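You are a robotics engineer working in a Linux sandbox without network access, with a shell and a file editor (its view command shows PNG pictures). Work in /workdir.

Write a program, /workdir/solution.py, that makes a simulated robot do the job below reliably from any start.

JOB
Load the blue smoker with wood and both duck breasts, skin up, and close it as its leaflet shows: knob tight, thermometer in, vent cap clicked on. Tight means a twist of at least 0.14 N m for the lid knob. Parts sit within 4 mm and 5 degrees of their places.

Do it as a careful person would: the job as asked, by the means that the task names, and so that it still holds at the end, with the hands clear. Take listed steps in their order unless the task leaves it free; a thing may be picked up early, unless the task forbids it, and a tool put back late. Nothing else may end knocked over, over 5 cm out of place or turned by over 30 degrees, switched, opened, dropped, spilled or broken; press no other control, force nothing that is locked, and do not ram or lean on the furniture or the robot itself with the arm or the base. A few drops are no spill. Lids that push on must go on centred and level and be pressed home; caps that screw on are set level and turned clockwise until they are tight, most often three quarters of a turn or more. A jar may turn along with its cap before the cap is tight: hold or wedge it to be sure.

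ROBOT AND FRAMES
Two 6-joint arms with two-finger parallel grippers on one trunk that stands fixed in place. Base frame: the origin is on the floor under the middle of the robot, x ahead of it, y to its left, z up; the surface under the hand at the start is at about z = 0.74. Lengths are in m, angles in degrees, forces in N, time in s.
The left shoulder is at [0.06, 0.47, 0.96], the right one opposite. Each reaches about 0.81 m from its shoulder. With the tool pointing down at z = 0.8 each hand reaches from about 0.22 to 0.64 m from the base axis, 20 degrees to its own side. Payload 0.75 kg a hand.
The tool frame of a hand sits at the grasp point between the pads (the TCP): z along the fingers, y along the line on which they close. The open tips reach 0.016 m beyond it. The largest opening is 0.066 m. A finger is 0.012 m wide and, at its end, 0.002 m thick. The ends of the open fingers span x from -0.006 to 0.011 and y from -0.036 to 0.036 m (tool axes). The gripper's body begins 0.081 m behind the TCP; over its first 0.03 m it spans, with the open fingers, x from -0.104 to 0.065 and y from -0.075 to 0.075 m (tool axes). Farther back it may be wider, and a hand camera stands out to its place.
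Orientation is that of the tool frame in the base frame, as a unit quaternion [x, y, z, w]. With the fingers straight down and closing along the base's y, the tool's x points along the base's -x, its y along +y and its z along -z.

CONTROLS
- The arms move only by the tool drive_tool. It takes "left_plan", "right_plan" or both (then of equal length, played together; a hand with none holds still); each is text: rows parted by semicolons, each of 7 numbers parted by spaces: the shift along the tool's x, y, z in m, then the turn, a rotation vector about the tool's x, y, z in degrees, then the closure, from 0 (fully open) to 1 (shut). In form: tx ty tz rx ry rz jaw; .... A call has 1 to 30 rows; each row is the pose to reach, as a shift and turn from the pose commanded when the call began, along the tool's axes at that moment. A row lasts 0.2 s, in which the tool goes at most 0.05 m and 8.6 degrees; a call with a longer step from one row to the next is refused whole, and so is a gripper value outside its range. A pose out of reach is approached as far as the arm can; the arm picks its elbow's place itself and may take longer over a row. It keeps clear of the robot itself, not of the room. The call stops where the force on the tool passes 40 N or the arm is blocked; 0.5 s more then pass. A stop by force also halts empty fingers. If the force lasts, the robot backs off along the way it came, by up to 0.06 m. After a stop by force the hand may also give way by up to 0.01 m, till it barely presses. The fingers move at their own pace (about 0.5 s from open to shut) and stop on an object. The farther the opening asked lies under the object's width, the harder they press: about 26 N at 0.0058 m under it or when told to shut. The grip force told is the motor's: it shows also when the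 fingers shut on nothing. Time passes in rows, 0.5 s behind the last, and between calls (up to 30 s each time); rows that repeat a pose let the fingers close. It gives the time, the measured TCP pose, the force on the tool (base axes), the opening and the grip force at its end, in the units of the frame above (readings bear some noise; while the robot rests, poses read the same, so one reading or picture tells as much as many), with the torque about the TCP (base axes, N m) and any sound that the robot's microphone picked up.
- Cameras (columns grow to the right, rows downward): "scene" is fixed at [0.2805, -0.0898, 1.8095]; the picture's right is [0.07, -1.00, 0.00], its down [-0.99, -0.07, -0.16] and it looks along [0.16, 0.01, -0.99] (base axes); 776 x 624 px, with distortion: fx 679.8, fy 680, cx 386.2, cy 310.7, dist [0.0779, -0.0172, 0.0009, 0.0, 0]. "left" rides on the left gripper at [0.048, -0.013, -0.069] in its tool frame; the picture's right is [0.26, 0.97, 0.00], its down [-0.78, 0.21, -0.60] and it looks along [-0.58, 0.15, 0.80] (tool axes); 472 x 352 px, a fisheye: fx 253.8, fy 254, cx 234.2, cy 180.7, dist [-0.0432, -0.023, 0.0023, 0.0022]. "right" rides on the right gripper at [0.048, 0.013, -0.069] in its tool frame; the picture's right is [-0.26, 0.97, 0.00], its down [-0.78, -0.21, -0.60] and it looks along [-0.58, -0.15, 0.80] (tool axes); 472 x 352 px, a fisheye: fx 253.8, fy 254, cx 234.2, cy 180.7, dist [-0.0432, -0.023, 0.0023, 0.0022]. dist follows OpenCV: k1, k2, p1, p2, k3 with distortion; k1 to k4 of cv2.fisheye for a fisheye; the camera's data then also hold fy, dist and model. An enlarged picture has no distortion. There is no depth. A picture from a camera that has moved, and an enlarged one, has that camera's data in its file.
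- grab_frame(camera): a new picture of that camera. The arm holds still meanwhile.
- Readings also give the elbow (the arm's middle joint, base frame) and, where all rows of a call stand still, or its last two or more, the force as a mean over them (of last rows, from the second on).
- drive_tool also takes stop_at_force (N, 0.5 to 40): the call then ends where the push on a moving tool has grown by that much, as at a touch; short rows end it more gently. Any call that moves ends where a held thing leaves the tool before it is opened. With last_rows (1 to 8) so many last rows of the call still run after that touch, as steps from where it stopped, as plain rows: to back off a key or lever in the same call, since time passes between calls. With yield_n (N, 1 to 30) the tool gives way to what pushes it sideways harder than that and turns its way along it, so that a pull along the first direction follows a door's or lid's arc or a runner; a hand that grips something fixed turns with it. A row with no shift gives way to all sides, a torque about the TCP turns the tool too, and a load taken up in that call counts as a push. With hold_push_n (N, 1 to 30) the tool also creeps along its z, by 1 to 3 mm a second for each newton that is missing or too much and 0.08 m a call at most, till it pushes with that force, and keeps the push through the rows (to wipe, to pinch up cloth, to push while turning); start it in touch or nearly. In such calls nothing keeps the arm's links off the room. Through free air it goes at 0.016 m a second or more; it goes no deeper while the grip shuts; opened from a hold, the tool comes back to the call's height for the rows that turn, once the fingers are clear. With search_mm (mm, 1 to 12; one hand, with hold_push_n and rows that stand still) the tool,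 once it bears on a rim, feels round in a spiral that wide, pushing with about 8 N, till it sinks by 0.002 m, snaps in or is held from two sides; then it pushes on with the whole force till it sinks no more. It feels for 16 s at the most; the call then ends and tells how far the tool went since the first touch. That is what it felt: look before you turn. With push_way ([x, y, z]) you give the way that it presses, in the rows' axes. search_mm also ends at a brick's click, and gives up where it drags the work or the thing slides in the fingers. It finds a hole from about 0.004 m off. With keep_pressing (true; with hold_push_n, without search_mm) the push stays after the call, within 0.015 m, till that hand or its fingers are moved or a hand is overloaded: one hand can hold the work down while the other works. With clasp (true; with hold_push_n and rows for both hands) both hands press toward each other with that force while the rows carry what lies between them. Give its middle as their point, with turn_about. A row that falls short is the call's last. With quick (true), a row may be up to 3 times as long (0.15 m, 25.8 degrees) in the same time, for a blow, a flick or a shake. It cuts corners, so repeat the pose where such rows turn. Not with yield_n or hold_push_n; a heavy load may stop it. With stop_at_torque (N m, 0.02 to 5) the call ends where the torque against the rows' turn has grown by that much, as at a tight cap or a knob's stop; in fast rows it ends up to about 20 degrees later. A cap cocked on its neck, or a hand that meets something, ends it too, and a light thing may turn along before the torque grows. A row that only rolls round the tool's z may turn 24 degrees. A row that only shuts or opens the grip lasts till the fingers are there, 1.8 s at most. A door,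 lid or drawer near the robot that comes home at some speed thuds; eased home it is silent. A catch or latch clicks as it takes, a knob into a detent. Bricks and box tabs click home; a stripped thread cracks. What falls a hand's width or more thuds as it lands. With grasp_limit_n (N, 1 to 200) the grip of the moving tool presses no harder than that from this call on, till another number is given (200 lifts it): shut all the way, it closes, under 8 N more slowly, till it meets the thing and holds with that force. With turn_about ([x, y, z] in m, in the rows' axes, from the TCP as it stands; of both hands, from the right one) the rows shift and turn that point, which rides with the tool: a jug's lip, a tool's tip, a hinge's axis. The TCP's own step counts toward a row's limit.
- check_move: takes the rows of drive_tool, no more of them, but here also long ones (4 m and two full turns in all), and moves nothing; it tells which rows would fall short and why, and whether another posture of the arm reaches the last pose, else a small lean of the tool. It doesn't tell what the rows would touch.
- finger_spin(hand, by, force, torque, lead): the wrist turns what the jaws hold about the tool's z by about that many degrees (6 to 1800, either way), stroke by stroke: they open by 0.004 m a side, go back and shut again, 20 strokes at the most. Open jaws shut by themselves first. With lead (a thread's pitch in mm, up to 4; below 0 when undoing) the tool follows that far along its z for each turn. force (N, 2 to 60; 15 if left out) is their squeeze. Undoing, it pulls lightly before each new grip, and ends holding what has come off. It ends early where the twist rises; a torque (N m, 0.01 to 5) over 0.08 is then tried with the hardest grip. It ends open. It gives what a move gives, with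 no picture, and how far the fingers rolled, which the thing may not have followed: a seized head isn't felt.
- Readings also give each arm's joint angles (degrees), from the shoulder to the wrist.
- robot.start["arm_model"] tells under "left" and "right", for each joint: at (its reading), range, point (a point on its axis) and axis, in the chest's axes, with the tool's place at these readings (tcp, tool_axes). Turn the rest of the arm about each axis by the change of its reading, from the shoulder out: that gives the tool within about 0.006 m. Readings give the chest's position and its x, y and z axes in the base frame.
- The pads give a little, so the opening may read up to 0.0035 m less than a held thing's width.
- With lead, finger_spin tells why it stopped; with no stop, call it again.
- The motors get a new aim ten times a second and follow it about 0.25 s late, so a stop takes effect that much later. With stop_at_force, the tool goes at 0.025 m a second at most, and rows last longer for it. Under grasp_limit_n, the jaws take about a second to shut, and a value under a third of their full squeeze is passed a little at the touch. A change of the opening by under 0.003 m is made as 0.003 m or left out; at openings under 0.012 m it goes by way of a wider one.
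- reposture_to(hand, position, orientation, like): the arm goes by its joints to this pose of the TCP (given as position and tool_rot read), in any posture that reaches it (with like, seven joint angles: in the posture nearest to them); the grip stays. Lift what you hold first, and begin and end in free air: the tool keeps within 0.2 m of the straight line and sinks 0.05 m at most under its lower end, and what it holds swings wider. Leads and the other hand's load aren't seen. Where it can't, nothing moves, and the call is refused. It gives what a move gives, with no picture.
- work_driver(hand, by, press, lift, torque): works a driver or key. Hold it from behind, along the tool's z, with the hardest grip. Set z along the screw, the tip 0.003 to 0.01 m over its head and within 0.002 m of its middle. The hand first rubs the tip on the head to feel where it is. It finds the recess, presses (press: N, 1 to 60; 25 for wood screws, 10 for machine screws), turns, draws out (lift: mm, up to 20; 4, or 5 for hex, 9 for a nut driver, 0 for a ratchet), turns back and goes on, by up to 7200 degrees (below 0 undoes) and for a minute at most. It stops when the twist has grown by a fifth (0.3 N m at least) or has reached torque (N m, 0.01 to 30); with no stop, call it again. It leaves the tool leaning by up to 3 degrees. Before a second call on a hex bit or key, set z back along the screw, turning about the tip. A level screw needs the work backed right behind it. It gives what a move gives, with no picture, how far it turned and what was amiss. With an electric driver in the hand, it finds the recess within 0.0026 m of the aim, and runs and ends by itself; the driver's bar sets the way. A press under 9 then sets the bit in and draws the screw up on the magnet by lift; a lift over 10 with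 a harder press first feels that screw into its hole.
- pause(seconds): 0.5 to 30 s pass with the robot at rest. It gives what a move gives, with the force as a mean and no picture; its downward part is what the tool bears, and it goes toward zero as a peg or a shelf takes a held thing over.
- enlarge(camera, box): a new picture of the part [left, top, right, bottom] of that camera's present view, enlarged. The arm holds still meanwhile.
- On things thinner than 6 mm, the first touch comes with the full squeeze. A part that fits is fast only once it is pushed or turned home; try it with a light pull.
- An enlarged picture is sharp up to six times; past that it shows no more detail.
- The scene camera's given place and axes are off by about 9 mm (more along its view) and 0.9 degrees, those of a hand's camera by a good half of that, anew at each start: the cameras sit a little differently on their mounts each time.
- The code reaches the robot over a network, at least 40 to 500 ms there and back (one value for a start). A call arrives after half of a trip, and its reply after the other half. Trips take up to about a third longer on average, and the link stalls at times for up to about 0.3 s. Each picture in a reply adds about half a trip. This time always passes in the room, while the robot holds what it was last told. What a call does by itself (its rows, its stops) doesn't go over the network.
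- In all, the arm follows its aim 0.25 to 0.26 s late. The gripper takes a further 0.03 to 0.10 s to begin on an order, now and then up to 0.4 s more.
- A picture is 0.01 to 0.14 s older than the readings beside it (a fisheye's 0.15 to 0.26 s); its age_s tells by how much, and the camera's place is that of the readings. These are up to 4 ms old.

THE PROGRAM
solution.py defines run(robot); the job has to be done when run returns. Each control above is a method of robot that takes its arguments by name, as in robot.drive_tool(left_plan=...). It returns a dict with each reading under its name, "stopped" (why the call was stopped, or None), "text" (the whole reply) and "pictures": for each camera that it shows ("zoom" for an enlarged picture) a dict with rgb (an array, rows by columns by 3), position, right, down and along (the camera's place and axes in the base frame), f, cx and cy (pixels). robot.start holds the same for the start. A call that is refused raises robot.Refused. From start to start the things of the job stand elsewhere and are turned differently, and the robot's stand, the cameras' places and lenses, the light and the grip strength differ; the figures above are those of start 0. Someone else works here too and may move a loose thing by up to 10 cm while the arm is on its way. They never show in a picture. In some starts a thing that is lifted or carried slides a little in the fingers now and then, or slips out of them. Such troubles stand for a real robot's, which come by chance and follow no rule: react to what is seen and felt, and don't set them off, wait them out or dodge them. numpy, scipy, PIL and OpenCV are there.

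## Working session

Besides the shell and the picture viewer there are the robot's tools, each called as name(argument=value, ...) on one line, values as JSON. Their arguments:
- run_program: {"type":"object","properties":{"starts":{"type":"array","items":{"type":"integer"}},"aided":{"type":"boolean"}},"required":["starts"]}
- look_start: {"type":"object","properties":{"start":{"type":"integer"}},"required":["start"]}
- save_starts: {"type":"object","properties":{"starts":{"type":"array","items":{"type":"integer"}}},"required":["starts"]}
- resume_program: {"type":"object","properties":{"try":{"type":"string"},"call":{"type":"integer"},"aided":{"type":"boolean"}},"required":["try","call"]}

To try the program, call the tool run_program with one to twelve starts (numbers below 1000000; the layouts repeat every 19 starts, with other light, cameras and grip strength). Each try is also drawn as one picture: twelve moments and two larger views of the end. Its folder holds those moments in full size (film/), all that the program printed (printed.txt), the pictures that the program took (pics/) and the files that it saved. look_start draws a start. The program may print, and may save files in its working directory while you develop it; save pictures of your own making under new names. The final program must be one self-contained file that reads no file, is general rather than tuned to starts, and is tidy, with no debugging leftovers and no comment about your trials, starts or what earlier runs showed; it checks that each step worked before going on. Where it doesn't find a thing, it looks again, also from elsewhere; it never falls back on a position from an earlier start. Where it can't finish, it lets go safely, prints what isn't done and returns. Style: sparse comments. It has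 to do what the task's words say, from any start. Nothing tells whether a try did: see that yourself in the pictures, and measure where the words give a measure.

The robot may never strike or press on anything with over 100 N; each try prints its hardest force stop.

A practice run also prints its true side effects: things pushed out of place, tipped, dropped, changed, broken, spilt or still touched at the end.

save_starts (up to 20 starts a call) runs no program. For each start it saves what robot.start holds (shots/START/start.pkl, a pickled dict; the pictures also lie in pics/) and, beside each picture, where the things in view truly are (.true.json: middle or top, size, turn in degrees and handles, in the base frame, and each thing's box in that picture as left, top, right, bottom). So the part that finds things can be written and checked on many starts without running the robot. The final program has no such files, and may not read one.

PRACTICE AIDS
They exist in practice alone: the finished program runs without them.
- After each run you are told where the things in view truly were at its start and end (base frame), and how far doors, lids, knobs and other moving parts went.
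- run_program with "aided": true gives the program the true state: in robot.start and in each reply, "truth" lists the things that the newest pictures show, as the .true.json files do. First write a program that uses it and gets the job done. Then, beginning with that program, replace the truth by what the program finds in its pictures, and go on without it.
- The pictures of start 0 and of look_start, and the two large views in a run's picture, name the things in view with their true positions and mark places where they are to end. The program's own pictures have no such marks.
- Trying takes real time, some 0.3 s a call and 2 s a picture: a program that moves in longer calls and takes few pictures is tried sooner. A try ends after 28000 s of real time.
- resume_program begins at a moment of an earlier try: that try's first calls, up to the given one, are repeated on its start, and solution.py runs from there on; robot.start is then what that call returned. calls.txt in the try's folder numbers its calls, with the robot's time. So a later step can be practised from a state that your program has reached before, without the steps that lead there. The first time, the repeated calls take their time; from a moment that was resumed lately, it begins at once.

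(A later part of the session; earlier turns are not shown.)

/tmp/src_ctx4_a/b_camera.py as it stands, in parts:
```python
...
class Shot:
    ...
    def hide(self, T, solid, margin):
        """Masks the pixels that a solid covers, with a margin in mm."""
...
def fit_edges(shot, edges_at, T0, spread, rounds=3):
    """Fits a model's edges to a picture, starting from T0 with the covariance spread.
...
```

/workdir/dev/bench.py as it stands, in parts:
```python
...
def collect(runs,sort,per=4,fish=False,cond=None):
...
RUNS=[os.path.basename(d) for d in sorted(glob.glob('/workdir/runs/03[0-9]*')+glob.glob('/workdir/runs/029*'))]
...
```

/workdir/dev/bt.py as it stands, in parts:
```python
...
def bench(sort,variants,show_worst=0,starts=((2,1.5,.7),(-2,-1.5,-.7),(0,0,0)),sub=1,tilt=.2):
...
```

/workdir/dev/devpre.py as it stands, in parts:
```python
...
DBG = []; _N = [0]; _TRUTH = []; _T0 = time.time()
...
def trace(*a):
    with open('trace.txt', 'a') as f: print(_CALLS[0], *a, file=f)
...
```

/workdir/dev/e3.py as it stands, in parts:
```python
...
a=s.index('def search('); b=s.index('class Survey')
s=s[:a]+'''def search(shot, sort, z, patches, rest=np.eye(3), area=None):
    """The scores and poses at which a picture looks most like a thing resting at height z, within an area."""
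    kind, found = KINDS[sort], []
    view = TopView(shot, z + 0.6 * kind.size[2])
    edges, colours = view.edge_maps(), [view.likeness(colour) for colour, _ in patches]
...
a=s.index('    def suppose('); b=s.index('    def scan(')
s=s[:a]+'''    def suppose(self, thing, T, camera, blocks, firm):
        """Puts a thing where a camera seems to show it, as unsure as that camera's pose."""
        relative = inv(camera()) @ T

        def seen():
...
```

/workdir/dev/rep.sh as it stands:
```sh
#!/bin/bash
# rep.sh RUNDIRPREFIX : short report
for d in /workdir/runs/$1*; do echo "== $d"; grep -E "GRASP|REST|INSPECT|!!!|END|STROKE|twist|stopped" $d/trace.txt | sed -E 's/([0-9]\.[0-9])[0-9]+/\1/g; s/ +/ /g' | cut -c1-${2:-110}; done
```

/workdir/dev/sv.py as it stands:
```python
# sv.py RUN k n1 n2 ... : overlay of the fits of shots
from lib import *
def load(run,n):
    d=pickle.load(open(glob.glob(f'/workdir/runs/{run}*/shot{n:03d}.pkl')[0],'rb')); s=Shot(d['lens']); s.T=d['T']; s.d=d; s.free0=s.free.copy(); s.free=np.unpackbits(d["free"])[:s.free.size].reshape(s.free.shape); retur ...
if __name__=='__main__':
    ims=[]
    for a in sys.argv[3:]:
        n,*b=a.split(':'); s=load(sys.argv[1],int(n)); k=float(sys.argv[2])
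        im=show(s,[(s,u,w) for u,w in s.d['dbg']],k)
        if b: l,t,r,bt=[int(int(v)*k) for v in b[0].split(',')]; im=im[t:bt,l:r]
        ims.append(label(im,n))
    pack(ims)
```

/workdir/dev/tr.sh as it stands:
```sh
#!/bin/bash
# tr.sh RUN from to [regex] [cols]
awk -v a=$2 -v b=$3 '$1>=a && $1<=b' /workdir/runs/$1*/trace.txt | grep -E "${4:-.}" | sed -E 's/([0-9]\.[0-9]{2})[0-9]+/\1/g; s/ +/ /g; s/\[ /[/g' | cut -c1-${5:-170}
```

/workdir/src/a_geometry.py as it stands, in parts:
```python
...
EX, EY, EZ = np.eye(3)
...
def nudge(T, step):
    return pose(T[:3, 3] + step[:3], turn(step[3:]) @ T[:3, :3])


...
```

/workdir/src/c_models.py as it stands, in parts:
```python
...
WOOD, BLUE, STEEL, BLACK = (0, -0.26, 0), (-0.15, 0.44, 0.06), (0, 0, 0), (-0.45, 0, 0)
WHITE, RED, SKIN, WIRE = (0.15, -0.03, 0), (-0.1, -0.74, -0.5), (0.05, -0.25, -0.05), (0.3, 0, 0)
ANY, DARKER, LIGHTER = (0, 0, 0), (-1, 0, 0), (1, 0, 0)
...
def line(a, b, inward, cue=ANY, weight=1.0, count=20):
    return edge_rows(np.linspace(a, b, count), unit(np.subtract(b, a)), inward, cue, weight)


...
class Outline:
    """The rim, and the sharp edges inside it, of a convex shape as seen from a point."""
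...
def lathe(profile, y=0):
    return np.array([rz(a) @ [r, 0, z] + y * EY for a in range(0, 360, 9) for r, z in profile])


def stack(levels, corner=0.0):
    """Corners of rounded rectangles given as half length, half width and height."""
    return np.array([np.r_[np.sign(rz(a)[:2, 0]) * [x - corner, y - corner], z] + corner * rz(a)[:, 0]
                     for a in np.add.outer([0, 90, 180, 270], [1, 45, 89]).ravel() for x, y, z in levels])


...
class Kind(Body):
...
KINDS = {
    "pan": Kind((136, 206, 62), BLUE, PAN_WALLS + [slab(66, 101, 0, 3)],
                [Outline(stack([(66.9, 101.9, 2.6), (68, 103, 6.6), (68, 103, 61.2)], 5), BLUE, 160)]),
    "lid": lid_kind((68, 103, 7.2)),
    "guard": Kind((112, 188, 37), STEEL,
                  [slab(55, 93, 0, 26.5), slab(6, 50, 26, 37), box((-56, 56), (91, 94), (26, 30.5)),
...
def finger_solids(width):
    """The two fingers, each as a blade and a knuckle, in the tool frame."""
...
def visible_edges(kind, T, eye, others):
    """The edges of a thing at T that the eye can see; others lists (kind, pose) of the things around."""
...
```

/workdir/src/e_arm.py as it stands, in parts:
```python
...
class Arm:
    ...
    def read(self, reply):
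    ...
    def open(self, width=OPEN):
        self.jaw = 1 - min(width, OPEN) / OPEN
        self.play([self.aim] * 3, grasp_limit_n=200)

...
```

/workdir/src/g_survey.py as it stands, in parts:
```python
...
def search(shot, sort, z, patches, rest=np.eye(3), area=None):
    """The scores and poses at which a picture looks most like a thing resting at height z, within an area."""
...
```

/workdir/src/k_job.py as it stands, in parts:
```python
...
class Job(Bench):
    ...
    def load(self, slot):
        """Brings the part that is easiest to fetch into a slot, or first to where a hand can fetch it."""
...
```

View /workdir/dev/v.png

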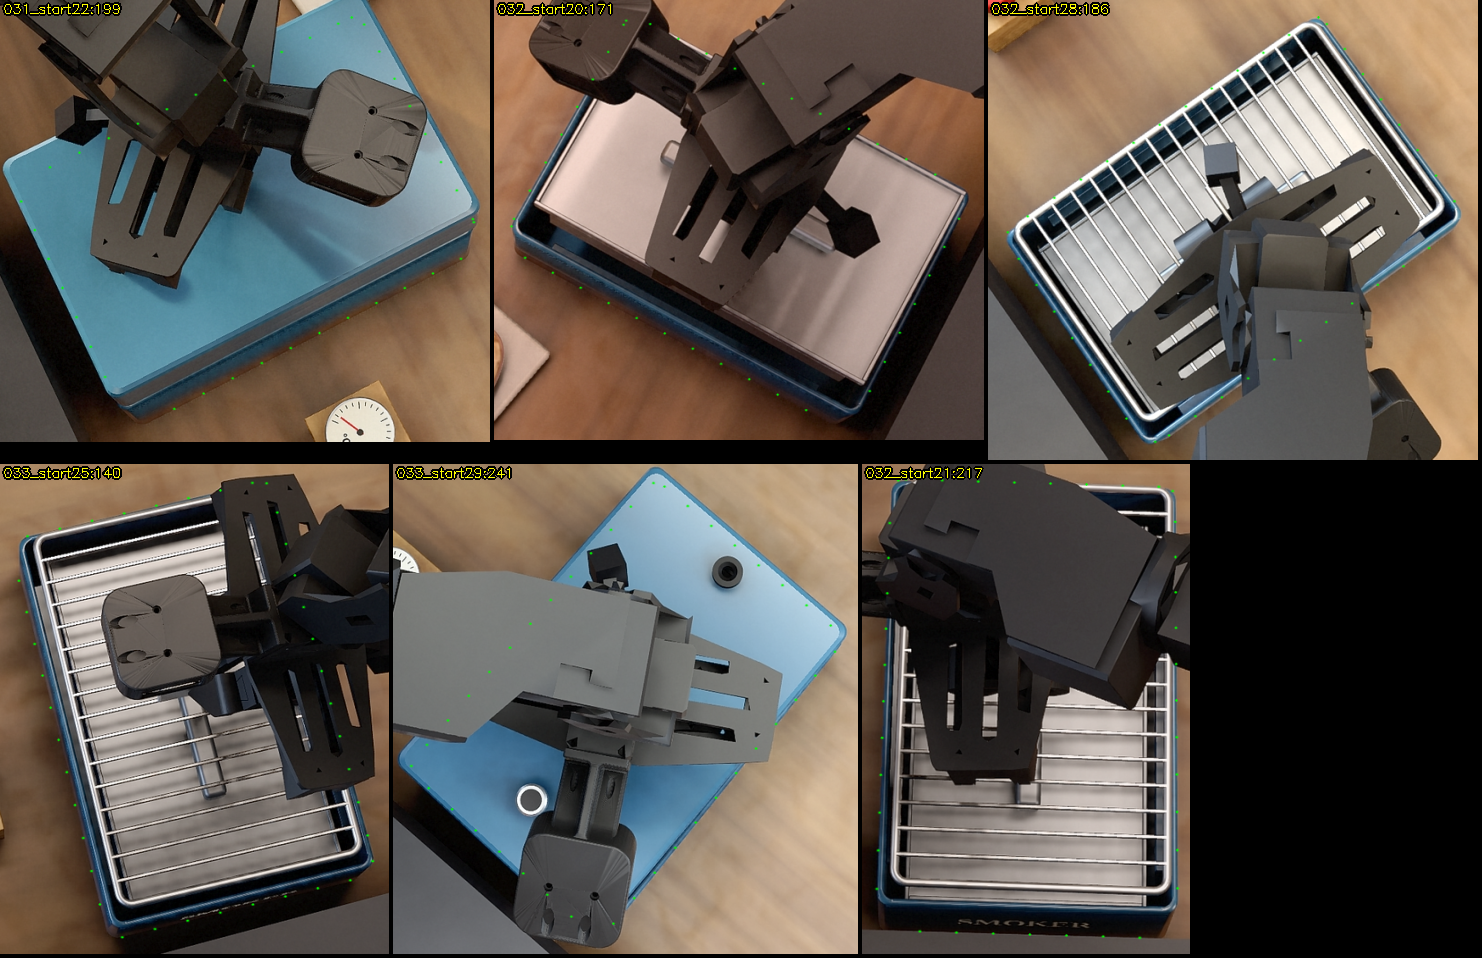

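```bash
cd /workdir/dev; cat > b3.py <<'E'
from bench import *
S=pickle.load(open('sets.pkl','rb'))
free=lambda d: all(a[2][0,3]<120 for a in d['arms'])
S['panheld']=collect(RUNS,'pan',5,cond=lambda d:not free(d)); S['pan']=collect(RUNS,'pan',6,cond=free)
S['grid']=collect(RUNS,'grid',4,cond=free); S['guard']=collect(RUNS,'guard',3,cond=free)
pickle.dump(S,open('sets.pkl','wb')); print({k:len(v) for k,v in S.items()})
E
python3 b3.py; cat > b1.py <<'E'
from bt import *
def rim(x,y,z,cue,w,n=(26,16)):
    return [l for s in (-1,1) for l in (line([s*x,-y+6,z],[s*x,y-6,z],-s*EX,cue,w,n[0]),line([-x+6,s*y,z],[x-6,s*y,z],-s*EY,cue,w,n[1]))]
def pan(marks): 
    k=KINDS['pan']; return Kind(k.size,k.tone,k.solids,k.outlines,marks)
if __name__=='__main__':
  bench('pan',{'base':(KINDS['pan'],0),'plat':(KINDS['pan'],1),'inner64.5':(pan(rim(64.5,99.5,62,DARKER,1)),1),'inner65':(pan(rim(65,100,62,DARKER,1)),1),'inner65.3':(pan(rim(65.3,100.3,62,DARKER,1)),1)},3)
E
time python3 b1.py
```

```text
{'pan': 113, 'grid': 60, 'guard': 53, 'panheld': 86}
base           mean [-0.54 -0.04] rms [0.82 0.38] >1.5: 0.08 >2: 0.05 max 2.8 share pct [0.53 0.55 0.76 0.92] dz 1.1 sd 1.2
      034_start32 337 [302.   4. 740.] [[-2.7, -0.0, 0.8], [-2.8, -0.0, 0.8], [-2.8, -0.0, 0.8]]
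      034_start32 260 [302.   4. 740.] [[-2.5, -0.2, 0.9], [-2.7, -0.1, 0.8], [-2.5, -0.2, 0.9]]
      034_start32 93 [302.   3. 740.] [[-2.5, -0.2, 0.9], [-2.6, -0.2, 0.9], [-2.6, -0.2, 0.9]]
plat           mean [-0.45 -0.04] rms [0.62 0.38] >1.5: 0.04 >2: 0.01 max 2.1 share pct [0.53 0.55 0.79 0.94] dz 1.0 sd 1.4
      034_start32 80 [302.   3. 740.] [[0.3, -0.2, 1.0], [-2.1, -0.2, 0.9], [0.3, -0.2, 1.0]]
      034_start32 116 [302.   3. 740.] [[0.3, -0.1, 1.0], [-2.0, -0.2, 0.9], [0.3, -0.2, 1.0]]
      034_start32 93 [302.   3. 740.] [[0.3, -0.2, 1.0], [-2.0, -0.2, 0.9], [0.3, -0.2, 1.0]]
inner64.5      mean [-0.48 -0.03] rms [0.61 0.39] >1.5: 0.03 >2: 0.00 max 1.8 share pct [0.36 0.51 0.61 0.7 ] dz 1.3 sd 1.2
      031_start31 31 [605. 167. 740.] [[-1.6, -0.8, 0.7], [-1.6, -0.9, 0.7], [-1.6, -0.9, 0.7]]
      031_start31 47 [605. 167. 740.] [[-1.6, -0.8, 0.7], [-1.5, -0.8, 0.7], [-1.6, -0.8, 0.7]]
      031_start31 3 [605. 167. 740.] [[-1.5, -0.9, 0.7], [-1.5, -0.9, 0.7], [-1.5, -0.9, 0.7]]
inner65        mean [-0.41  0.01] rms [0.59 0.36] >1.5: 0.03 >2: 0.00 max 1.7 share pct [0.51 0.56 0.75 0.8 ] dz 1.3 sd 1.3
      031_start31 31 [605. 167. 740.] [[-1.5, -0.8, 0.9], [-1.5, -0.8, 0.9], [-1.5, -0.8, 0.9]]
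      031_start31 47 [605. 167. 740.] [[-1.5, -0.7, 0.9], [-1.5, -0.7, 0.9], [-1.5, -0.7, 0.9]]
      031_start31 3 [605. 167. 740.] [[-1.4, -0.8, 1.0], [-1.4, -0.8, 1.0], [-1.4, -0.8, 1.0]]
inner65.3      mean [-0.34  0.03] rms [0.55 0.39] >1.5: 0.03 >2: 0.00 max 1.7 share pct [0.53 0.66 0.8  0.85] dz 0.9 sd 1.2
      031_start31 31 [605. 167. 740.] [[-1.5, -0.8, 0.9], [-1.5, -0.8, 0.9], [-1.5, -0.8, 0.9]]
      031_start31 47 [605. 167. 740.] [[-1.5, -0.8, 0.9], [-1.5, -0.8, 0.9], [-1.5, -0.8, 0.9]]
      031_start31 3 [605. 167. 740.] [[-1.5, -0.8, 0.9], [-1.5, -0.9, 0.9], [-1.5, -0.8, 0.9]]
real	1m7.569s
user	2m13.209s
sys	0m0.183s
```

```bash
cd /workdir/dev; cat > b4.py <<'E'
from b1 import *
k=KINDS['pan']
def pan2(marks,w):
    return Kind(k.size,k.tone,k.solids,[Outline(stack([(66.9, 101.9, 2.6), (68, 103, 6.6), (68, 103, 61.2)], 5), BLUE, 160,w)],marks)
V={'inner65.3':(pan(rim(65.3,100.3,62,DARKER,1)),1),'inner65.6':(pan(rim(65.6,100.6,62,DARKER,1)),1),'inner65.3 w2':(pan2(rim(65.3,100.3,62,DARKER,1),.5),1),
'65.3+outer':(pan(rim(65.3,100.3,62,DARKER,1)+rim(67.8,102.8,61.5,ANY,.6)),1),'65.3any':(pan(rim(65.3,100.3,62,ANY,1)),1)}
if sys.argv[1]=='a': bench('pan',V,0)
else:
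    S['pan']=S['panheld']; bench('pan',{'plat':(k,1)}|V,0,starts=((1,.7,.2),(-1,-.7,-.2)))
E
export OMP_NUM_THREADS=1 OPENBLAS_NUM_THREADS=1; (python3 b4.py a > o1.txt & python3 b4.py b > o2.txt; wait); cat o1.txt o2.txt
```

```text
inner65.3      mean [-0.34  0.03] rms [0.55 0.39] >1.5: 0.03 >2: 0.00 max 1.7 share pct [0.53 0.66 0.8  0.85] dz 0.9 sd 1.2
inner65.6      mean [-0.32  0.01] rms [0.54 0.41] >1.5: 0.03 >2: 0.00 max 2.6 share pct [0.49 0.59 0.76 0.81] dz 0.4 sd 1.2
inner65.3 w2   mean [-0.27  0.08] rms [0.55 0.42] >1.5: 0.03 >2: 0.00 max 2.7 share pct [0.55 0.72 0.78 0.83] dz 0.7 sd 1.0
65.3+outer     mean [-0.32 -0.01] rms [0.54 0.37] >1.5: 0.03 >2: 0.00 max 1.7 share pct [0.56 0.67 0.79 0.85] dz 0.9 sd 1.4
65.3any        mean [-0.31 -0.01] rms [0.52 0.4 ] >1.5: 0.03 >2: 0.00 max 1.8 share pct [0.54 0.66 0.81 0.88] dz 0.7 sd 1.5
plat           mean [-0.14 -0.21] rms [0.78 1.2 ] >1.5: 0.22 >2: 0.15 max 3.7 share pct [0.   0.47 0.82 0.9 ] dz 0.2 sd 0.6
inner65.3      mean [-0.08  0.15] rms [0.88 0.99] >1.5: 0.13 >2: 0.13 max 4.8 share pct [0.   0.56 0.78 0.84] dz 0.2 sd 0.6
inner65.6      mean [-0.06  0.1 ] rms [0.87 0.92] >1.5: 0.10 >2: 0.10 max 5.0 share pct [0.   0.49 0.74 0.81] dz 0.0 sd 0.4
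inner65.3 w2   mean [-0.1   0.23] rms [0.78 0.87] >1.5: 0.09 >2: 0.08 max 4.8 share pct [0.   0.59 0.74 0.82] dz 0.1 sd 0.4
65.3+outer     mean [-0.15  0.1 ] rms [0.66 0.89] >1.5: 0.10 >2: 0.09 max 3.6 share pct [0.   0.53 0.76 0.82] dz 0.2 sd 0.7
65.3any        mean [-0.21 -0.08] rms [0.83 1.26] >1.5: 0.20 >2: 0.19 max 3.7 share pct [0.   0.6  0.78 0.84] dz 0.2 sd 0.6
```

```bash
cd /workdir/dev; cat > b5.py <<'E'
from bench import *
S=pickle.load(open('sets.pkl','rb'))
for k in ('guard','grid','lid'): S[k+'held']=collect(RUNS,k,4,cond=lambda d:d['state'][k][2] in('left','right'))
pickle.dump(S,open('sets.pkl','wb')); print({k:len(v) for k,v in S.items()})
E
python3 b5.py; cat > b6.py <<'E'
from b1 import *
k=sys.argv[1]
bench(k,{'base':(KINDS[k],1)},4)
S[k]=S[k+'held']; bench(k,{'held':(KINDS[k],1)},6,starts=((1,.7,.2),(-1,-.7,-.2)),tilt=.5)
E
export OMP_NUM_THREADS=1 OPENBLAS_NUM_THREADS=1; (python3 b6.py guard > o1.txt & python3 b6.py grid > o2.txt; wait); cat o1.txt o2.txt
```

```text
{'pan': 113, 'grid': 60, 'guard': 53, 'panheld': 86, 'guardheld': 68, 'gridheld': 45, 'lidheld': 38}
base           mean [-0.02 -0.02] rms [1.25 0.95] >1.5: 0.37 >2: 0.37 max 2.5 share pct [0. 0. 0. 0.] dz -0.3 sd 1.1
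      033_start29 285 [300.  18. 744.] [[2.0, 1.5, 0.0], [-2.0, -1.5, 0.0], [0.0, -0.0, 0.0]]
      033_start29 255 [299.  18. 744.] [[2.0, 1.5, 0.0], [-2.0, -1.5, 0.0], [0.0, -0.0, 0.0]]
      029_start2 195 [302. -31. 744.] [[2.0, 1.5, 0.0], [-2.0, -1.5, 0.0], [0.0, 0.0, 0.0]]
      029_start2 275 [302. -31. 744.] [[2.0, 1.5, 0.0], [-2.0, -1.5, 0.0], [0.0, 0.0, 0.0]]
held           mean [-0.11 -0.04] rms [0.48 0.52] >1.5: 0.04 >2: 0.00 max 1.7 share pct [0.66 0.71 0.83 0.94] dz -0.1 sd 0.4
      034_start32 132 [299.   3. 815.] [[1.0, 0.5, 0.8], [1.0, -1.4, 0.8]]
      032_start21 149 [299. -36. 744.] [[1.7, 0.3, 0.9], [-1.3, 0.3, 0.9]]
      031_start26 230 [303. -35. 815.] [[-0.4, 1.6, 0.8], [-0.4, 1.5, 0.8]]
      033_start25 121 [297.  15. 821.] [[0.6, 1.4, 0.7], [0.4, 1.1, 0.7]]
      031_start31 109 [302.  -3. 815.] [[-1.2, 0.8, 0.8], [-1.0, 0.5, 0.8]]
      033_start25 119 [297.  16. 817.] [[-0.3, 1.2, 0.7], [-0.7, 0.7, 0.7]]
base           mean [ 0.09 -0.01] rms [0.93 0.72] >1.5: 0.17 >2: 0.17 max 2.5 share pct [0.   0.   0.21 0.47] dz -1.2 sd 0.9
      033_start29 245 [299.  18. 786.] [[2.0, 1.5, 0.0], [-2.0, -1.5, 0.0], [0.0, -0.0, 0.0]]
      029_start2 233 [301. -33. 786.] [[2.0, 1.5, 0.0], [-2.0, -1.5, 0.0], [0.0, 0.0, 0.0]]
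      029_start4 263 [284. -52. 786.] [[2.0, 1.5, 0.0], [-2.0, -1.5, 0.0], [0.0, 0.0, 0.0]]
      029_start4 281 [284. -52. 786.] [[2.0, 1.5, 0.0], [-2.0, -1.5, 0.0], [0.0, 0.0, 0.0]]
held           mean [ 0.08 -0.14] rms [0.79 0.42] >1.5: 0.08 >2: 0.03 max 3.0 share pct [0.43 0.49 0.56 0.64] dz -0.2 sd 0.5
      032_start21 215 [299. -35. 814.] [[1.2, -0.0, 0.5], [-3.0, -0.2, 0.6]]
      032_start21 219 [299. -37. 804.] [[-3.0, 0.3, 0.7], [-3.0, 0.2, 0.7]]
      029_start4 191 [285. -51. 786.] [[-1.3, -1.4, 0.6], [-1.3, -1.4, 0.6]]
      032_start21 227 [302. -36. 804.] [[1.6, 0.5, 0.4], [1.6, -0.0, 0.4]]
      032_start21 223 [302. -36. 804.] [[1.4, 0.1, 0.5], [0.2, 0.2, 0.5]]
      032_start20 188 [293. -61. 814.] [[1.0, 0.5, 0.6], [1.0, 0.4, 0.6]]
```

```bash
cd /workdir/dev; cat > b7.py <<'E'
from bench import *
S=pickle.load(open('sets.pkl','rb'))
free=lambda d: all(a[2][0,3]<120 for a in d['arms']) and not d['state']['pan'][2]
S['gridin']=collect(RUNS,'grid',2,cond=lambda d:free(d) and d['state']['grid'][2]=='pan' and not any(d['state'][k][2] for k in('duck 1','duck 2')))
S['gridout']=collect(RUNS,'grid',1,cond=lambda d:free(d) and not d['state']['grid'][2])
pickle.dump(S,open('sets.pkl','wb')); print({k:len(v) for k,v in S.items()})
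E
python3 b7.py; cat > b8.py <<'E'
from b1 import *
g=KINDS['grid']
def grid(r=.95,R=1.5,p=12.07,z=2.6,fx=61.9,fy=97,w=.3,tab=.7,tone=WIRE):
    thin, thick = (lathe([(r, -1), (r, 1)])[::3] for r in (r, R))
    wires = [Outline((thin * [1, 1, 56])[:, [2, 0, 1]] + [0, p * k, z], tone, 8, w) for k in range(-7, 8) if k]
    for half, far, order in ((54, fy, [2, 0, 1]), (88, fx, [0, 2, 1])):
        wires += [Outline((thick * [1, 1, half])[:, order] + np.array([s * far, 1.6, 0])[order], tone, 36) for s in (-1, 1)]
    return Kind(g.size,g.tone,g.solids,wires+[Outline(stack([(19.8, 1.3, 3), (19.8, 1.3, 29.3)]), WOOD, 30, tab, 1)]),1
if __name__=='__main__':
  S['grid']=S[sys.argv[1]]
  bench('grid',{'base':grid(),'r1.15':grid(r=1.15),'r.75':grid(r=.75),'R1.3':grid(R=1.3),'R1.7':grid(R=1.7),'p12':grid(p=12),'p12.14':grid(p=12.14),'fy96.6':grid(fy=96.6),'fx61.5':grid(fx=61.5),'tone':grid(tone=(1.5,0,0))},0,starts=((1,.7,.2),))
E
export OMP_NUM_THREADS=1 OPENBLAS_NUM_THREADS=1; (python3 b8.py gridin > o1.txt & python3 b8.py gridout > o2.txt; wait); cat o1.txt o2.txt
```

```text
{'pan': 113, 'grid': 60, 'guard': 53, 'panheld': 86, 'guardheld': 68, 'gridheld': 45, 'lidheld': 38, 'gridin': 22, 'gridout': 8}
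base           mean [0.21 0.18] rms [0.6  0.39] >1.5: 0.00 >2: 0.00 max 1.3 share pct [0.3  0.31 0.43 0.48] dz -1.7 sd 0.7
r1.15          mean [0.35 0.2 ] rms [0.57 0.4 ] >1.5: 0.00 >2: 0.00 max 1.0 share pct [0.37 0.38 0.45 0.5 ] dz -1.7 sd 0.8
r.75           mean [0.05 0.22] rms [0.42 0.36] >1.5: 0.00 >2: 0.00 max 1.2 share pct [0.33 0.33 0.46 0.48] dz -1.7 sd 0.5
R1.3           mean [0.33 0.05] rms [0.4  0.33] >1.5: 0.00 >2: 0.00 max 0.8 share pct [0.44 0.45 0.49 0.54] dz -1.8 sd 0.8
R1.7           mean [0.3  0.19] rms [0.71 0.34] >1.5: 0.00 >2: 0.00 max 1.3 share pct [0.41 0.43 0.45 0.53] dz -1.7 sd 0.6
p12            mean [0.21 0.21] rms [0.58 0.41] >1.5: 0.00 >2: 0.00 max 1.2 share pct [0.33 0.34 0.41 0.48] dz -1.4 sd 0.6
p12.14         mean [0.33 0.21] rms [0.61 0.35] >1.5: 0.00 >2: 0.00 max 1.3 share pct [0.3  0.36 0.42 0.47] dz -1.5 sd 0.7
fy96.6         mean [0.11 0.21] rms [0.37 0.37] >1.5: 0.00 >2: 0.00 max 1.1 share pct [0.39 0.4  0.52 0.57] dz -1.5 sd 0.8
fx61.5         mean [0.42 0.06] rms [0.59 0.32] >1.5: 0.00 >2: 0.00 max 1.3 share pct [0.39 0.41 0.47 0.53] dz -0.9 sd 0.5
tone           mean [0.3  0.24] rms [0.72 0.39] >1.5: 0.00 >2: 0.00 max 1.3 share pct [0.3  0.31 0.48 0.53] dz -1.8 sd 0.8
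base           mean [-0.01 -0.57] rms [0.37 0.68] >1.5: 0.00 >2: 0.00 max 1.3 share pct [0.57 0.58 0.62 0.7 ] dz -1.2 sd 0.5
r1.15          mean [-0.09 -0.55] rms [0.37 0.67] >1.5: 0.00 >2: 0.00 max 1.2 share pct [0.52 0.54 0.58 0.65] dz -1.3 sd 0.7
r.75           mean [ 0.07 -0.59] rms [0.41 0.72] >1.5: 0.00 >2: 0.00 max 1.4 share pct [0.6  0.61 0.69 0.72] dz -1.3 sd 0.5
R1.3           mean [ 0.01 -0.72] rms [0.38 0.79] >1.5: 0.00 >2: 0.00 max 1.4 share pct [0.59 0.65 0.76 0.82] dz -2.3 sd 0.6
R1.7           mean [-0.03 -0.57] rms [0.36 0.66] >1.5: 0.00 >2: 0.00 max 1.2 share pct [0.46 0.48 0.53 0.57] dz -0.1 sd 0.8
p12            mean [-0.01 -0.55] rms [0.38 0.7 ] >1.5: 0.12 >2: 0.00 max 1.5 share pct [0.6  0.6  0.63 0.64] dz -0.9 sd 0.4
p12.14         mean [-0.04 -0.54] rms [0.38 0.66] >1.5: 0.00 >2: 0.00 max 1.4 share pct [0.53 0.54 0.58 0.65] dz -1.3 sd 0.6
fy96.6         mean [ 0.07 -0.62] rms [0.38 0.71] >1.5: 0.00 >2: 0.00 max 1.3 share pct [0.52 0.54 0.69 0.74] dz -1.8 sd 0.7
fx61.5         mean [ 0.02 -0.63] rms [0.37 0.71] >1.5: 0.00 >2: 0.00 max 1.2 share pct [0.6  0.64 0.72 0.74] dz -0.6 sd 0.4
tone           mean [-0.04 -0.61] rms [0.36 0.73] >1.5: 0.00 >2: 0.00 max 1.4 share pct [0.52 0.52 0.53 0.55] dz -0.2 sd 0.6
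```

```bash
cd /workdir/dev; cat > b9.py <<'E'
from b8 import *
S['grid']=S[sys.argv[1]]
b=dict(r=.75,R=1.3,fx=61.6,fy=96.6,p=12.05)
bench('grid',{str(k):grid(**(b|k)) for k in [{},{'R':1.1},{'fy':96.3},{'fx':61.3},{'p':12},{'r':.6},{'z':1.6},{'w':.2}]},0,starts=((1,.7,.2),))
E
export OMP_NUM_THREADS=1 OPENBLAS_NUM_THREADS=1; (python3 b9.py gridin > o1.txt & python3 b9.py gridout > o2.txt; wait); cat o1.txt o2.txt
```

```text
{}             mean [0.11 0.  ] rms [0.25 0.35] >1.5: 0.00 >2: 0.00 max 0.8 share pct [0.52 0.52 0.57 0.59] dz -0.6 sd 0.8
{'R': 1.1}     mean [ 0.12 -0.02] rms [0.26 0.42] >1.5: 0.00 >2: 0.00 max 1.0 share pct [0.49 0.49 0.54 0.56] dz 0.3 sd 0.9
{'fy': 96.3}   mean [ 0.15 -0.02] rms [0.3  0.32] >1.5: 0.00 >2: 0.00 max 0.8 share pct [0.51 0.51 0.55 0.59] dz 0.4 sd 0.9
{'fx': 61.3}   mean [0.11 0.05] rms [0.25 0.37] >1.5: 0.00 >2: 0.00 max 0.9 share pct [0.48 0.52 0.55 0.57] dz -0.6 sd 0.9
{'p': 12}      mean [0.13 0.  ] rms [0.27 0.35] >1.5: 0.00 >2: 0.00 max 0.8 share pct [0.5  0.53 0.58 0.6 ] dz -0.5 sd 0.7
{'r': 0.6}     mean [ 0.11 -0.  ] rms [0.26 0.35] >1.5: 0.00 >2: 0.00 max 0.8 share pct [0.55 0.55 0.58 0.61] dz -0.8 sd 0.8
{'z': 1.6}     mean [ 0.15 -0.  ] rms [0.28 0.35] >1.5: 0.00 >2: 0.00 max 0.8 share pct [0.53 0.53 0.56 0.6 ] dz -0.6 sd 0.7
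{'w': 0.2}     mean [ 0.12 -0.  ] rms [0.24 0.35] >1.5: 0.00 >2: 0.00 max 0.8 share pct [0.51 0.51 0.56 0.57] dz -0.5 sd 0.8
{}             mean [ 0.07 -0.66] rms [0.39 0.75] >1.5: 0.00 >2: 0.00 max 1.3 share pct [0.83 0.84 0.85 0.92] dz -0.7 sd 0.5
{'R': 1.1}     mean [ 0.06 -0.72] rms [0.4  0.82] >1.5: 0.12 >2: 0.00 max 1.5 share pct [0.7  0.73 0.83 0.9 ] dz -0.4 sd 0.7
{'fy': 96.3}   mean [ 0.04 -0.67] rms [0.41 0.76] >1.5: 0.00 >2: 0.00 max 1.4 share pct [0.76 0.77 0.8  0.82] dz -0.3 sd 0.7
{'fx': 61.3}   mean [ 0.05 -0.62] rms [0.39 0.73] >1.5: 0.00 >2: 0.00 max 1.2 share pct [0.81 0.82 0.86 0.89] dz 0.6 sd 0.3
{'p': 12}      mean [ 0.03 -0.66] rms [0.36 0.76] >1.5: 0.00 >2: 0.00 max 1.4 share pct [0.83 0.84 0.85 0.92] dz -0.2 sd 0.3
{'r': 0.6}     mean [ 0.06 -0.66] rms [0.38 0.75] >1.5: 0.00 >2: 0.00 max 1.3 share pct [0.8  0.81 0.84 0.92] dz -0.6 sd 0.5
{'z': 1.6}     mean [ 0.15 -0.66] rms [0.42 0.76] >1.5: 0.00 >2: 0.00 max 1.4 share pct [0.71 0.71 0.77 0.83] dz -0.6 sd 0.5
{'w': 0.2}     mean [ 0.05 -0.66] rms [0.38 0.76] >1.5: 0.00 >2: 0.00 max 1.4 share pct [0.78 0.79 0.83 0.92] dz -0.6 sd 0.4
```

```bash
cd /workdir/dev; cat > bf.py <<'E'
# shares in hand-camera pictures, from the believed poses
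from b8 import *
import os,random
def fish(sort,held,n=60):
    key=(sort,'fish',held)
    if key not in S:
        out=[]
        for run in RUNS[-12:]:
            L=open(f'/workdir/runs/{run}/trace.txt').read().split('\n'); cur=None; h=None
            for l in L:
                m=re.search(r' look \w+ #(\d+)',l)
                if m: cur=int(m.group(1))
                elif 'zoom #' in l or 'SURVEY' in l: cur=None
                m=re.search(r'fit %s( \d)? ok (\S+) (\d+)'%sort,l)
                if m and cur and int(m.group(3))>25 and (run,cur) not in out: out.append((run,cur))
        random.seed(0); random.shuffle(out); keep_=[]
        for run,k in out:
            d=pickle.load(open(f'/workdir/runs/{run}/shot{k:03d}.pkl','rb'))
            if (d['state'][sort][2] in('left','right'))==held: keep_.append((run,k))
            if len(keep_)==n: break
        S[key]=keep_; T=pickle.load(open('sets.pkl','rb')); T[key]=keep_; pickle.dump(T,open('sets.pkl','wb'))
    return S[key]
from bench import RUNS
def fbench(sort,held,variants):
    R={k:[] for k in variants}
    for run,n in fish(sort,held):
        s=load(run,n); T=s.d['state'][sort][1]; eye=s.T[:3,3]; o=[(KINDS[k],U) for m,(k,U,p) in s.d['state'].items() if m!=sort and p not in('left','right')]
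        if held:
            s.free=s.free0; _,w,A=s.d['arms'][s.d['state'][sort][2]=='right']
            for f in finger_solids(w): s.hide(A,f,1.2)
        for k,(kind,_) in variants.items():
            step,I,share,count=fit_edges(s,lambda V:visible_edges(kind,V,eye,o),nudge(T,np.array([.5,.5,0,0,0,0])),np.diag([1,1,1,.5,.5,.5])**2,2); DBG.clear()
            R[k].append(np.r_[step[:3]+[.5,.5,0],share,count])
    for k,r in R.items():
        r=np.array(r); print('%-12s'%k,'step mean',r[:,:3].mean(0),'sd',r[:,:3].std(0),'share',np.percentile(r[:,3],[5,25,50]),'count %.0f'%r[:,4].mean(),flush=True)
if __name__=='__main__':
    b=dict(r=.75,R=1.3,fx=61.6,fy=96.6,p=12)
    if sys.argv[1]=='grid':
        for h in (True,False): fbench('grid',h,{'base':grid(),'new':grid(**b),'r.9':grid(**b|{'r':.9}),'p':grid(**b|{'p':12.07})})
    else:
        fbench('pan',False,{'base':(KINDS['pan'],1),'inner':(pan(rim(65.3,100.3,62,DARKER,1)),1),'in+out':(pan(rim(65.3,100.3,62,DARKER,1)+rim(67.8,102.8,61.5,ANY,.6)),1),'in65+out':(pan(rim(65,100,61.5,DARKER,1)+rim(67.8,102.8,61.5,ANY,.6)),1)})
E
export OMP_NUM_THREADS=1 OPENBLAS_NUM_THREADS=1; (python3 bf.py grid > o1.txt & sleep 20; python3 bf.py pan > o2.txt; wait); cat o1.txt o2.txt
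```

```text
base         step mean [0.23 0.15 0.02] sd [0.21 0.21 0.28] share [0.43 0.52 0.63] count 97
new          step mean [0.12 0.13 0.49] sd [0.21 0.33 0.33] share [0.39 0.56 0.64] count 100
r.9          step mean [0.16 0.12 0.47] sd [0.22 0.34 0.37] share [0.42 0.55 0.63] count 98
p            step mean [0.14 0.14 0.42] sd [0.2  0.32 0.33] share [0.4  0.54 0.61] count 95
base         step mean [0.27 0.18 0.03] sd [0.34 0.18 0.24] share [0.58 0.69 0.8 ] count 135
new          step mean [0.22 0.29 0.1 ] sd [0.41 0.25 0.41] share [0.54 0.6  0.75] count 123
r.9          step mean [0.19 0.32 0.11] sd [0.37 0.25 0.4 ] share [0.54 0.62 0.75] count 128
p            step mean [0.21 0.32 0.13] sd [0.37 0.27 0.39] share [0.53 0.62 0.75] count 123
base         step mean [ 0.21  0.16 -0.22] sd [0.26 0.22 0.52] share [0.62 0.81 0.91] count 61
inner        step mean [ 0.28  0.2  -0.14] sd [0.34 0.4  0.59] share [0.49 0.65 0.8 ] count 82
in+out       step mean [ 0.33  0.19 -0.19] sd [0.45 0.38 0.64] share [0.54 0.66 0.79] count 108
in65+out     step mean [ 0.37  0.2  -0.11] sd [0.41 0.4  0.59] share [0.54 0.66 0.75] count 105
```

```bash
cd /workdir/dev; for k in block guard grid duck lid knob cap thermometer; do echo -n "$k: "; cat ../runs/029*/trace.txt ../runs/03*/trace.txt | grep "REST $k" | awk '{printf "%.1f\n",$4}' | sort -n | tr '\n' ' '; echo; done; grep -h LEVEL ../runs/034*/trace.txt; ./rep.sh 034_start27 110 | grep -v twist | tail -32; python3 st.py 034
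```

```text
block: -0.9 -0.7 -0.7 -0.3 -0.3 -0.2 -0.2 -0.1 -0.1 0.0 0.1 0.1 0.1 0.1 0.1 0.2 0.2 0.2 0.3 0.3 0.3 0.3 0.3 0.5 0.6 0.7 0.8 1.0 1.0 1.0 1.0 1.0 1.0 1.0 1.1 1.1 1.1 1.2 1.2 1.3 1.4 1.4 1.6 1.6 1.7 1.7 1.8 2.0 2.1 2.2 2.2 2.2 2.2 2.3 2.3 2.4 2.6 2.9 6.4 6.4 6.5 
guard: -0.2 -0.2 -0.1 0.1 0.4 0.7 0.7 0.8 0.8 0.8 0.8 0.9 0.9 1.0 1.1 1.2 1.4 1.7 2.0 4.2 
grid: -2.1 -0.3 -0.3 -0.2 0.3 0.3 0.3 0.6 0.8 1.1 1.2 1.3 1.8 2.0 2.0 2.9 7.8 13.1 13.8 
duck: -2.4 -1.8 -1.7 -1.5 -1.4 -1.2 -1.1 -0.7 -0.7 -0.7 -0.7 -0.5 -0.5 -0.4 -0.4 -0.2 -0.2 -0.1 -0.1 0.2 0.3 0.4 0.9 8.5 
lid: -1.1 -0.6 -0.4 -0.3 0.2 0.3 0.3 0.7 0.9 1.0 1.1 2.2 5.5 5.6 
knob: -1.5 -1.3 -1.1 -1.0 -0.7 -0.7 -0.7 -0.6 -0.5 -0.4 6.3 6.4 
cap: -2.3 -1.5 -1.4 -1.1 -1.1 -1.1 -0.8 -0.7 -0.2 
thermometer: -1.7 -0.4 -0.4 0.2 0.2 0.6 26.4 29.6 29.9 30.9 
457 LEVEL grid 0.3 [-0.7  0.2] 0.6
616 LEVEL lid -1.1 [0.7 0.1] 0.7
541 LEVEL grid 0.3 [0.4 0.5] 0.5
414 GRASP grid right (0, 0, 10) [ 590.1 -348.5 740.6]
456 REST grid 0.3
465 INSPECT grid 0.6 [ 1.1 0.4 46.5] 1.2 0.1
465 GRASP pan right (0, 0, 7) [ 318. -130.9 740.1]
487 INSPECT grid 0.6 [ 1. 0.2 46.5] 1.1 0.1
487 GRASP duck 1 right (0, 20, 8) [416.3 27.6 747.9]
519 REST duck -0.2
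532 INSPECT duck 1 0.7 [-0.8 46.9 49.5] 0.9 0.5
532 GRASP duck 2 left (0, 25, 8) [420.8 172.1 747.9]
570 REST duck 8.5
583 INSPECT duck 1 0.7 [-0.8 47. 49.5] 0.8 0.5
583 INSPECT duck 2 0.6 [ -0. -47. 49.5] 0.4 1.3
583 GRASP lid left (30, 30, 10) [599.6 115.8 740.1]
615 REST lid -1.1
623 GRASP knob right (0, 0, 8) [ 334.2 -287.6 740.1]
651 REST knob -1.3
658 INSPECT knob 0.9 [-0. 0. 43.9] 0.0 0.0
658 GRASP knob right (15, 0, 8) [ 296.7 -129.4 837. ]
692 play right 29 dev [ -0. 1.2 0.3 -0.3 0.1 -194.5] F [-0.5 0.6 -0.4] w 32.7 {'stop_at_torque': 0.1} stopped 
692 STROKE stop -64.3 -0.1
706 INSPECT knob 0.9 [ 0.2 0.2 40. ] 0.3 0.0
706 GRASP cap right (0, 0, 8) [ 427.1 -326.2 780.3]
729 REST cap -1.1
736 INSPECT cap 1.0 [ -0.3 -69.8 41.5] 0.4 0.0
736 GRASP cap right (0, 0, 17) [ 226.9 -129.1 836.4]
755 INSPECT cap 1.0 [ 0.1 -69.8 40. ] 0.4 0.0
755 GRASP thermometer right (0, 0, 8) [ 427.3 -286.2 746.2]
784 REST thermometer -1.7
791 INSPECT thermometer 0.9 [-0.4 83.3 14. ] 0.4 0.0
791 GRASP stand right (0, 0, 8) [ 427.2 -303.8 739.9]
823 INSPECT thermometer 0.9 [-0.4 83.3 14. ] 0.4 0.0
823 END real 1253 cpu 84
('block', -1) 4 held/after/inspect err, true: mean [  0.8   0.4   1.3   0.7   0.5   0.3  -1.  -56.8] sd [0.8 0.7 1.2 0.6 0.6 0.3 1.6 1.1]
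('block', 0) 6 held/after/inspect err, true: mean [-0.8 -0.1 -0.7  0.3 -0.1  0.4 -0.1  1. ] sd [1.  0.5 1.2 0.5 1.  0.7 0.4 1.6]
('block', 1) 5 held/after/inspect err, true: mean [ 0.7 -1.4  0.7 -0.9  0.1 -0.8 -0.6 55.8] sd [0.8 1.4 1.2 1.5 0.8 0.8 1.4 1.2]
('cap', -2) 1 held/after/inspect err, true: mean [  0.6   1.3   0.    1.5   0.2   1.4  -0.2 -70. ] sd [0. 0. 0. 0. 0. 0. 0. 0.]
('duck', -1) 1 held/after/inspect err, true: mean [  1.6  -0.1   0.2   0.6   0.    0.8   0.2 -47. ] sd [0. 0. 0. 0. 0. 0. 0. 0.]
     034_start27 l0 [ 1.6 -0.1] [0.2 0.6] [-0.   0.8] [  0.2 -47. ]
('duck', 1) 1 held/after/inspect err, true: mean [ 0.5 -0.8 -0.6 -0.3 -0.1 -0.2 -0.2 47. ] sd [0. 0. 0. 0. 0. 0. 0. 0.]
     034_start27 r0 [ 0.5 -0.8] [-0.6 -0.3] [-0.1 -0.2] [-0.2 47. ]
('grid', 0) 2 held/after/inspect err, true: mean [0.7 0.4 0.7 0.4 0.5 0.2 0.  0. ] sd [0.5 0.1 1.  0.1 0.8 0.3 1.  1. ]
('guard', 0) 2 held/after/inspect err, true: mean [ 0.4 -0.4  1.3 -0.1  0.6 -0.2 -0.5  0. ] sd [0.2 0.5 0.6 0.2 0.2 0.5 0.5 0. ]
('knob', 0) 1 held/after/inspect err, true: mean [2.8 0.2 0.9 0.8 0.1 0.1 0.  0. ] sd [0. 0. 0. 0. 0. 0. 0. 0.]
('thermometer', 2) 1 held/after/inspect err, true: mean [-0.6 -1.6 -0.5 -1.9 -0.6 -1.3 -0.5 84. ] sd [0. 0. 0. 0. 0. 0. 0. 0.]
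```

```bash
cd /workdir/dev; ./tr.sh 034_start27 545 583 "AUDIT|fit duck|lowered|REST|play.*(grasp_limit|stopped)" 140 | cut -c1-150 | head -50; grep -h "AUDIT pan vs world" ../runs/034_start27/trace.txt | head; ./tr.sh 034_start27 380 465 "fit pan|SURVEY|FIND|zoom" 110 | head -30
```

```text
545 fit duck 2 ok 0.7 50 [0.6 -0.5 -0.3 -0.8 0.3 -0.2] sd [1.3 1.6 1.5 2.1 1.6 1.6]
549 fit duck 2 ok 0.66 47 [0.5 -0.2 -0.5 -0.1 -0.2 0.1] sd [1. 1.2 1.2 1. 1.4 0.9]
549 AUDIT duck 2 vs pan err [0.7 1.1 -1.8] yaw -0.3 tilt est 0.4 true 1 true rel [-1.9 -51. 79. ] yaw 1.0
550 AUDIT duck 2 vs pan err [0.7 1.1 -1.8] yaw -0.2 tilt est 0.4 true 1 true rel [-1.9 -51. 79. ] yaw 1.0
552 fit duck 2 ok 0.59 45 [0.4 -0.2 -0.3 -0. -0.1 0.1] sd [1.8 1.8 1.3 0.9 1.4 1.1]
552 AUDIT duck 2 vs pan err [1.6 1.2 -1.2] yaw -0.1 tilt est 0.3 true 1 true rel [1.2 -48. 79. ] yaw 0.0
553 AUDIT duck 2 vs pan err [1.6 1.2 -1.2] yaw -0.1 tilt est 0.3 true 1 true rel [1.2 -48. 79. ] yaw 0.0
558 fit duck 2 ok 0.61 45 [-0.1 -0.2 0.2 -0.4 -0.3 -0.5] sd [1.8 1.8 1.3 0.9 1.4 1.2]
558 AUDIT duck 2 vs pan err [1.3 0.9 -2.3] yaw -0.7 tilt est 0.5 true 1 true rel [-0.8 -46. 60. ] yaw 0.0
559 AUDIT duck 2 vs pan err [1.3 0.9 -2.3] yaw -0.7 tilt est 0.5 true 1 true rel [-0.8 -46. 60. ] yaw 0.0
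563 fit duck 2 ok 0.62 45 [-0.1 -0.1 -0.1 -0.3 -0.3 -0.4] sd [1.8 1.8 1.3 0.9 1.3 1.1]
563 AUDIT duck 2 vs pan err [0.9 0.6 -2.6] yaw -0.4 tilt est 0.3 true 1 true rel [0.1 -49. 59. ] yaw 0.0
564 AUDIT duck 2 vs pan err [0.9 0.6 -2.6] yaw -0.4 tilt est 0.3 true 1 true rel [0.1 -49. 59. ] yaw 0.0
568 fit duck 2 ok 0.58 43 [-0. -0.2 -0.3 -0.3 -0.2 -0.3] sd [1.8 1.8 1.3 0.9 1.3 1.1]
568 AUDIT duck 2 vs pan err [0.8 0.7 -2. ] yaw -1.3 tilt est 1.0 true 1 true rel [1.2 -48. 60. ] yaw 1.0
569 AUDIT duck 2 vs pan err [0.8 0.7 -2. ] yaw -1.3 tilt est 1.0 true 1 true rel [1.2 -48. 60. ] yaw 1.0
570 lowered to 3.8 miss [-0.1 1. -4.7 0.9 0.6 -0.1]
570 REST duck 8.53
574 fit duck 2 ok 0.68 51 [-0. -0. -0.1 -0. -0. -0.2] sd [1.8 1.8 1.3 0.9 1.3 1.1]
574 AUDIT duck 2 vs pan err [1.6 -0.1 -2.9] yaw -0.9 tilt est 0.8 true 1 true rel [-0.8 -48. 64. ] yaw 1.0
575 AUDIT duck 2 vs pan err [1.6 -0.1 -2.9] yaw -0.9 tilt est 0.8 true 1 true rel [-0.8 -48. 64. ] yaw 1.0
577 play left 3 dev [-0. 1.7 0.2 0.2 0.4 -0. ] F [-4.1 10.6 -3. ] w 57.0 {'grasp_limit_n': 200} 
579 fit duck 2 ok 0.63 43 [-0.6 -0.4 -0.3 0. -0. 1. ] sd [2.2 2.3 1.4 0.6 0.6 2.1]
579 fit duck 2 ok 0.65 43 [-0.5 -0.2 -0.2 0. 0. 1.4] sd [5. 5.1 2.4 0.8 0.8 4.5]
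579 AUDIT duck 2 vs pan err [0.2 0.6 -0.5] yaw 0.0 tilt est 0.1 true 0 true rel [0.2 -47. 50. ] yaw 1.0
583 fit duck 1 ok 0.75 65 [0.7 -1. -6.4 -0. -0. -0. ] sd [2.4 2.7 8.3 0.6 0.6 1.7]
583 AUDIT duck 1 vs pan err [-0. -0.1 -0.5] yaw 0.5 tilt est 0.1 true 0 true rel [-0.2 47. 50. ] yaw -1.0
583 fit duck 2 ok 0.66 57 [-0.2 -0.6 -5.3 -0. -0. 0.3] sd [2.3 2.7 8.3 0.6 0.6 1.8]
583 fit duck 2 ok 0.69 59 [-0.2 -0.7 -5.9 -0. -0. 0.3] sd [4.6 4.8 8.3 0.6 0.6 4.4]
583 AUDIT duck 2 vs pan err [-0. 0.8 -0.6] yaw 0.3 tilt est 0.1 true 0 true rel [0.2 -47. 50. ] yaw 1.0
5   AUDIT pan vs world err [  0.4 -14.6   0.1] yaw -0.8 tilt est 0.0 true 0 
217   AUDIT pan vs world err [ 0.2 -4.9 -0.1] yaw -0.8 tilt est 0.1 true 0 
224   AUDIT pan vs world err [-1.4 -5.1  0. ] yaw -0.5 tilt est 0.0 true 0 
240   AUDIT pan vs world err [-1.2 -5.1 -0. ] yaw -0.4 tilt est 0.1 true 0 
248   AUDIT pan vs world err [-0.9 -1.5 -0. ] yaw -0.6 tilt est 0.0 true 0 
477   AUDIT pan vs world err [-2.2 -0.3  0.1] yaw -1.3 tilt est 0.1 true 0 
483   AUDIT pan vs world err [-2.4  0.   0. ] yaw -1.4 tilt est 0.0 true 0 
381 fit pan ok 0.95 43 [0.1 -0.3 -1.1 -0.1 0.1 -0. ] sd [1.2 1. 1. 0.2 0.2 0.2]
387 fit pan BAD 0.0 0 [0. 0. 0. 0. 0. 0.] sd [1.1 1.1 1. 0.3 0.3 0.4]
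387 fit pan BAD 0.0 0 [0. 0. 0. 0. 0. 0.] sd [4.7 4.7 2.2 0.6 0.6 4.1]
388 zoom #137
388 fit pan ok 0.96 77 [0.1 0.3 0.6 0. -0. -0.1] sd [0.8 0.8 1.7 0.2 0.2 0.3]
392 fit pan ok 0.69 29 [0. -0.9 -0.3 -0.1 -0. -0. ] sd [0.8 0.8 1. 0.3 0.3 0.3]
392 fit pan ok 0.87 37 [3.5 -1. -0.6 -0. 0.1 -1.3] sd [4.6 4.6 2.2 0.6 0.6 4. ]
393 zoom #139
393 fit pan ok 0.96 71 [-2.8 0.8 1.2 -0. -0. 1.3] sd [2.4 2. 1.7 0.2 0.2 0.7]
402 fit pan ok 0.93 25 [0.1 0. 0.1 -0. -0.1 -0. ] sd [0.9 0.6 0.6 0.4 0.3 0.3]
403 zoom #141
403 fit pan ok 0.96 69 [-0.2 0.2 1.1 -0. -0. 0. ] sd [0.4 0.5 1.7 0.2 0.2 0.2]
405 fit pan ok 0.88 24 [0.1 -0. 0. -0. -0.1 -0. ] sd [0.8 0.4 0.5 0.4 0.3 0.3]
406 zoom #143
406 fit pan ok 0.97 71 [-0.1 0.2 1. -0. -0. 0. ] sd [0.4 0.4 1.7 0.2 0.2 0.1]
410 fit pan ok 0.77 43 [0.1 -0.6 -0.7 -0.1 0. -0. ] sd [0.9 0.7 0.7 0.3 0.2 0.3]
413 SURVEY #145
413 fit pan BAD 0.66 104 [-0.1 -0.3 -0.8 -0. -0. 0. ] sd [0.4 0.4 1.7 0.2 0.2 0.1]
414 zoom #146
414 fit pan ok 0.97 155 [-0.3 0.3 1.9 0. -0. 0.1] sd [1.5 1.6 1.7 0.2 0.2 0.7]
436 fit pan ok 0.98 20 [-0. -0.8 0.1 -0. 0. 0. ] sd [1.4 1.4 1.1 0.3 0.3 0.4]
437 zoom #153
437 fit pan ok 0.89 61 [0. -1.6 0.2 -0. 0. 0.1] sd [0.8 0.7 1.7 0.2 0.2 0.3]
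439 fit pan ok 0.92 22 [0. -0. 0. 0. -0. -0.] sd [0.7 0.6 1.1 0.3 0.3 0.3]
440 zoom #155
440 fit pan ok 0.96 65 [0. -0.5 0.4 -0. 0. -0.1] sd [0.4 0.5 1.7 0.2 0.2 0.2]
445 fit pan ok 0.91 19 [0. 0.2 -0.1 -0. -0. -0. ] sd [0.7 0.6 1. 0.3 0.3 0.2]
446 zoom #157
446 fit pan ok 0.98 68 [-0.1 -0.2 0.3 -0. -0. -0. ] sd [0.4 0.4 1.7 0.2 0.2 0.1]
450 fit pan ok 0.84 19 [0. 0.1 -0. 0. -0. -0. ] sd [0.6 0.6 1. 0.3 0.3 0.2]
```

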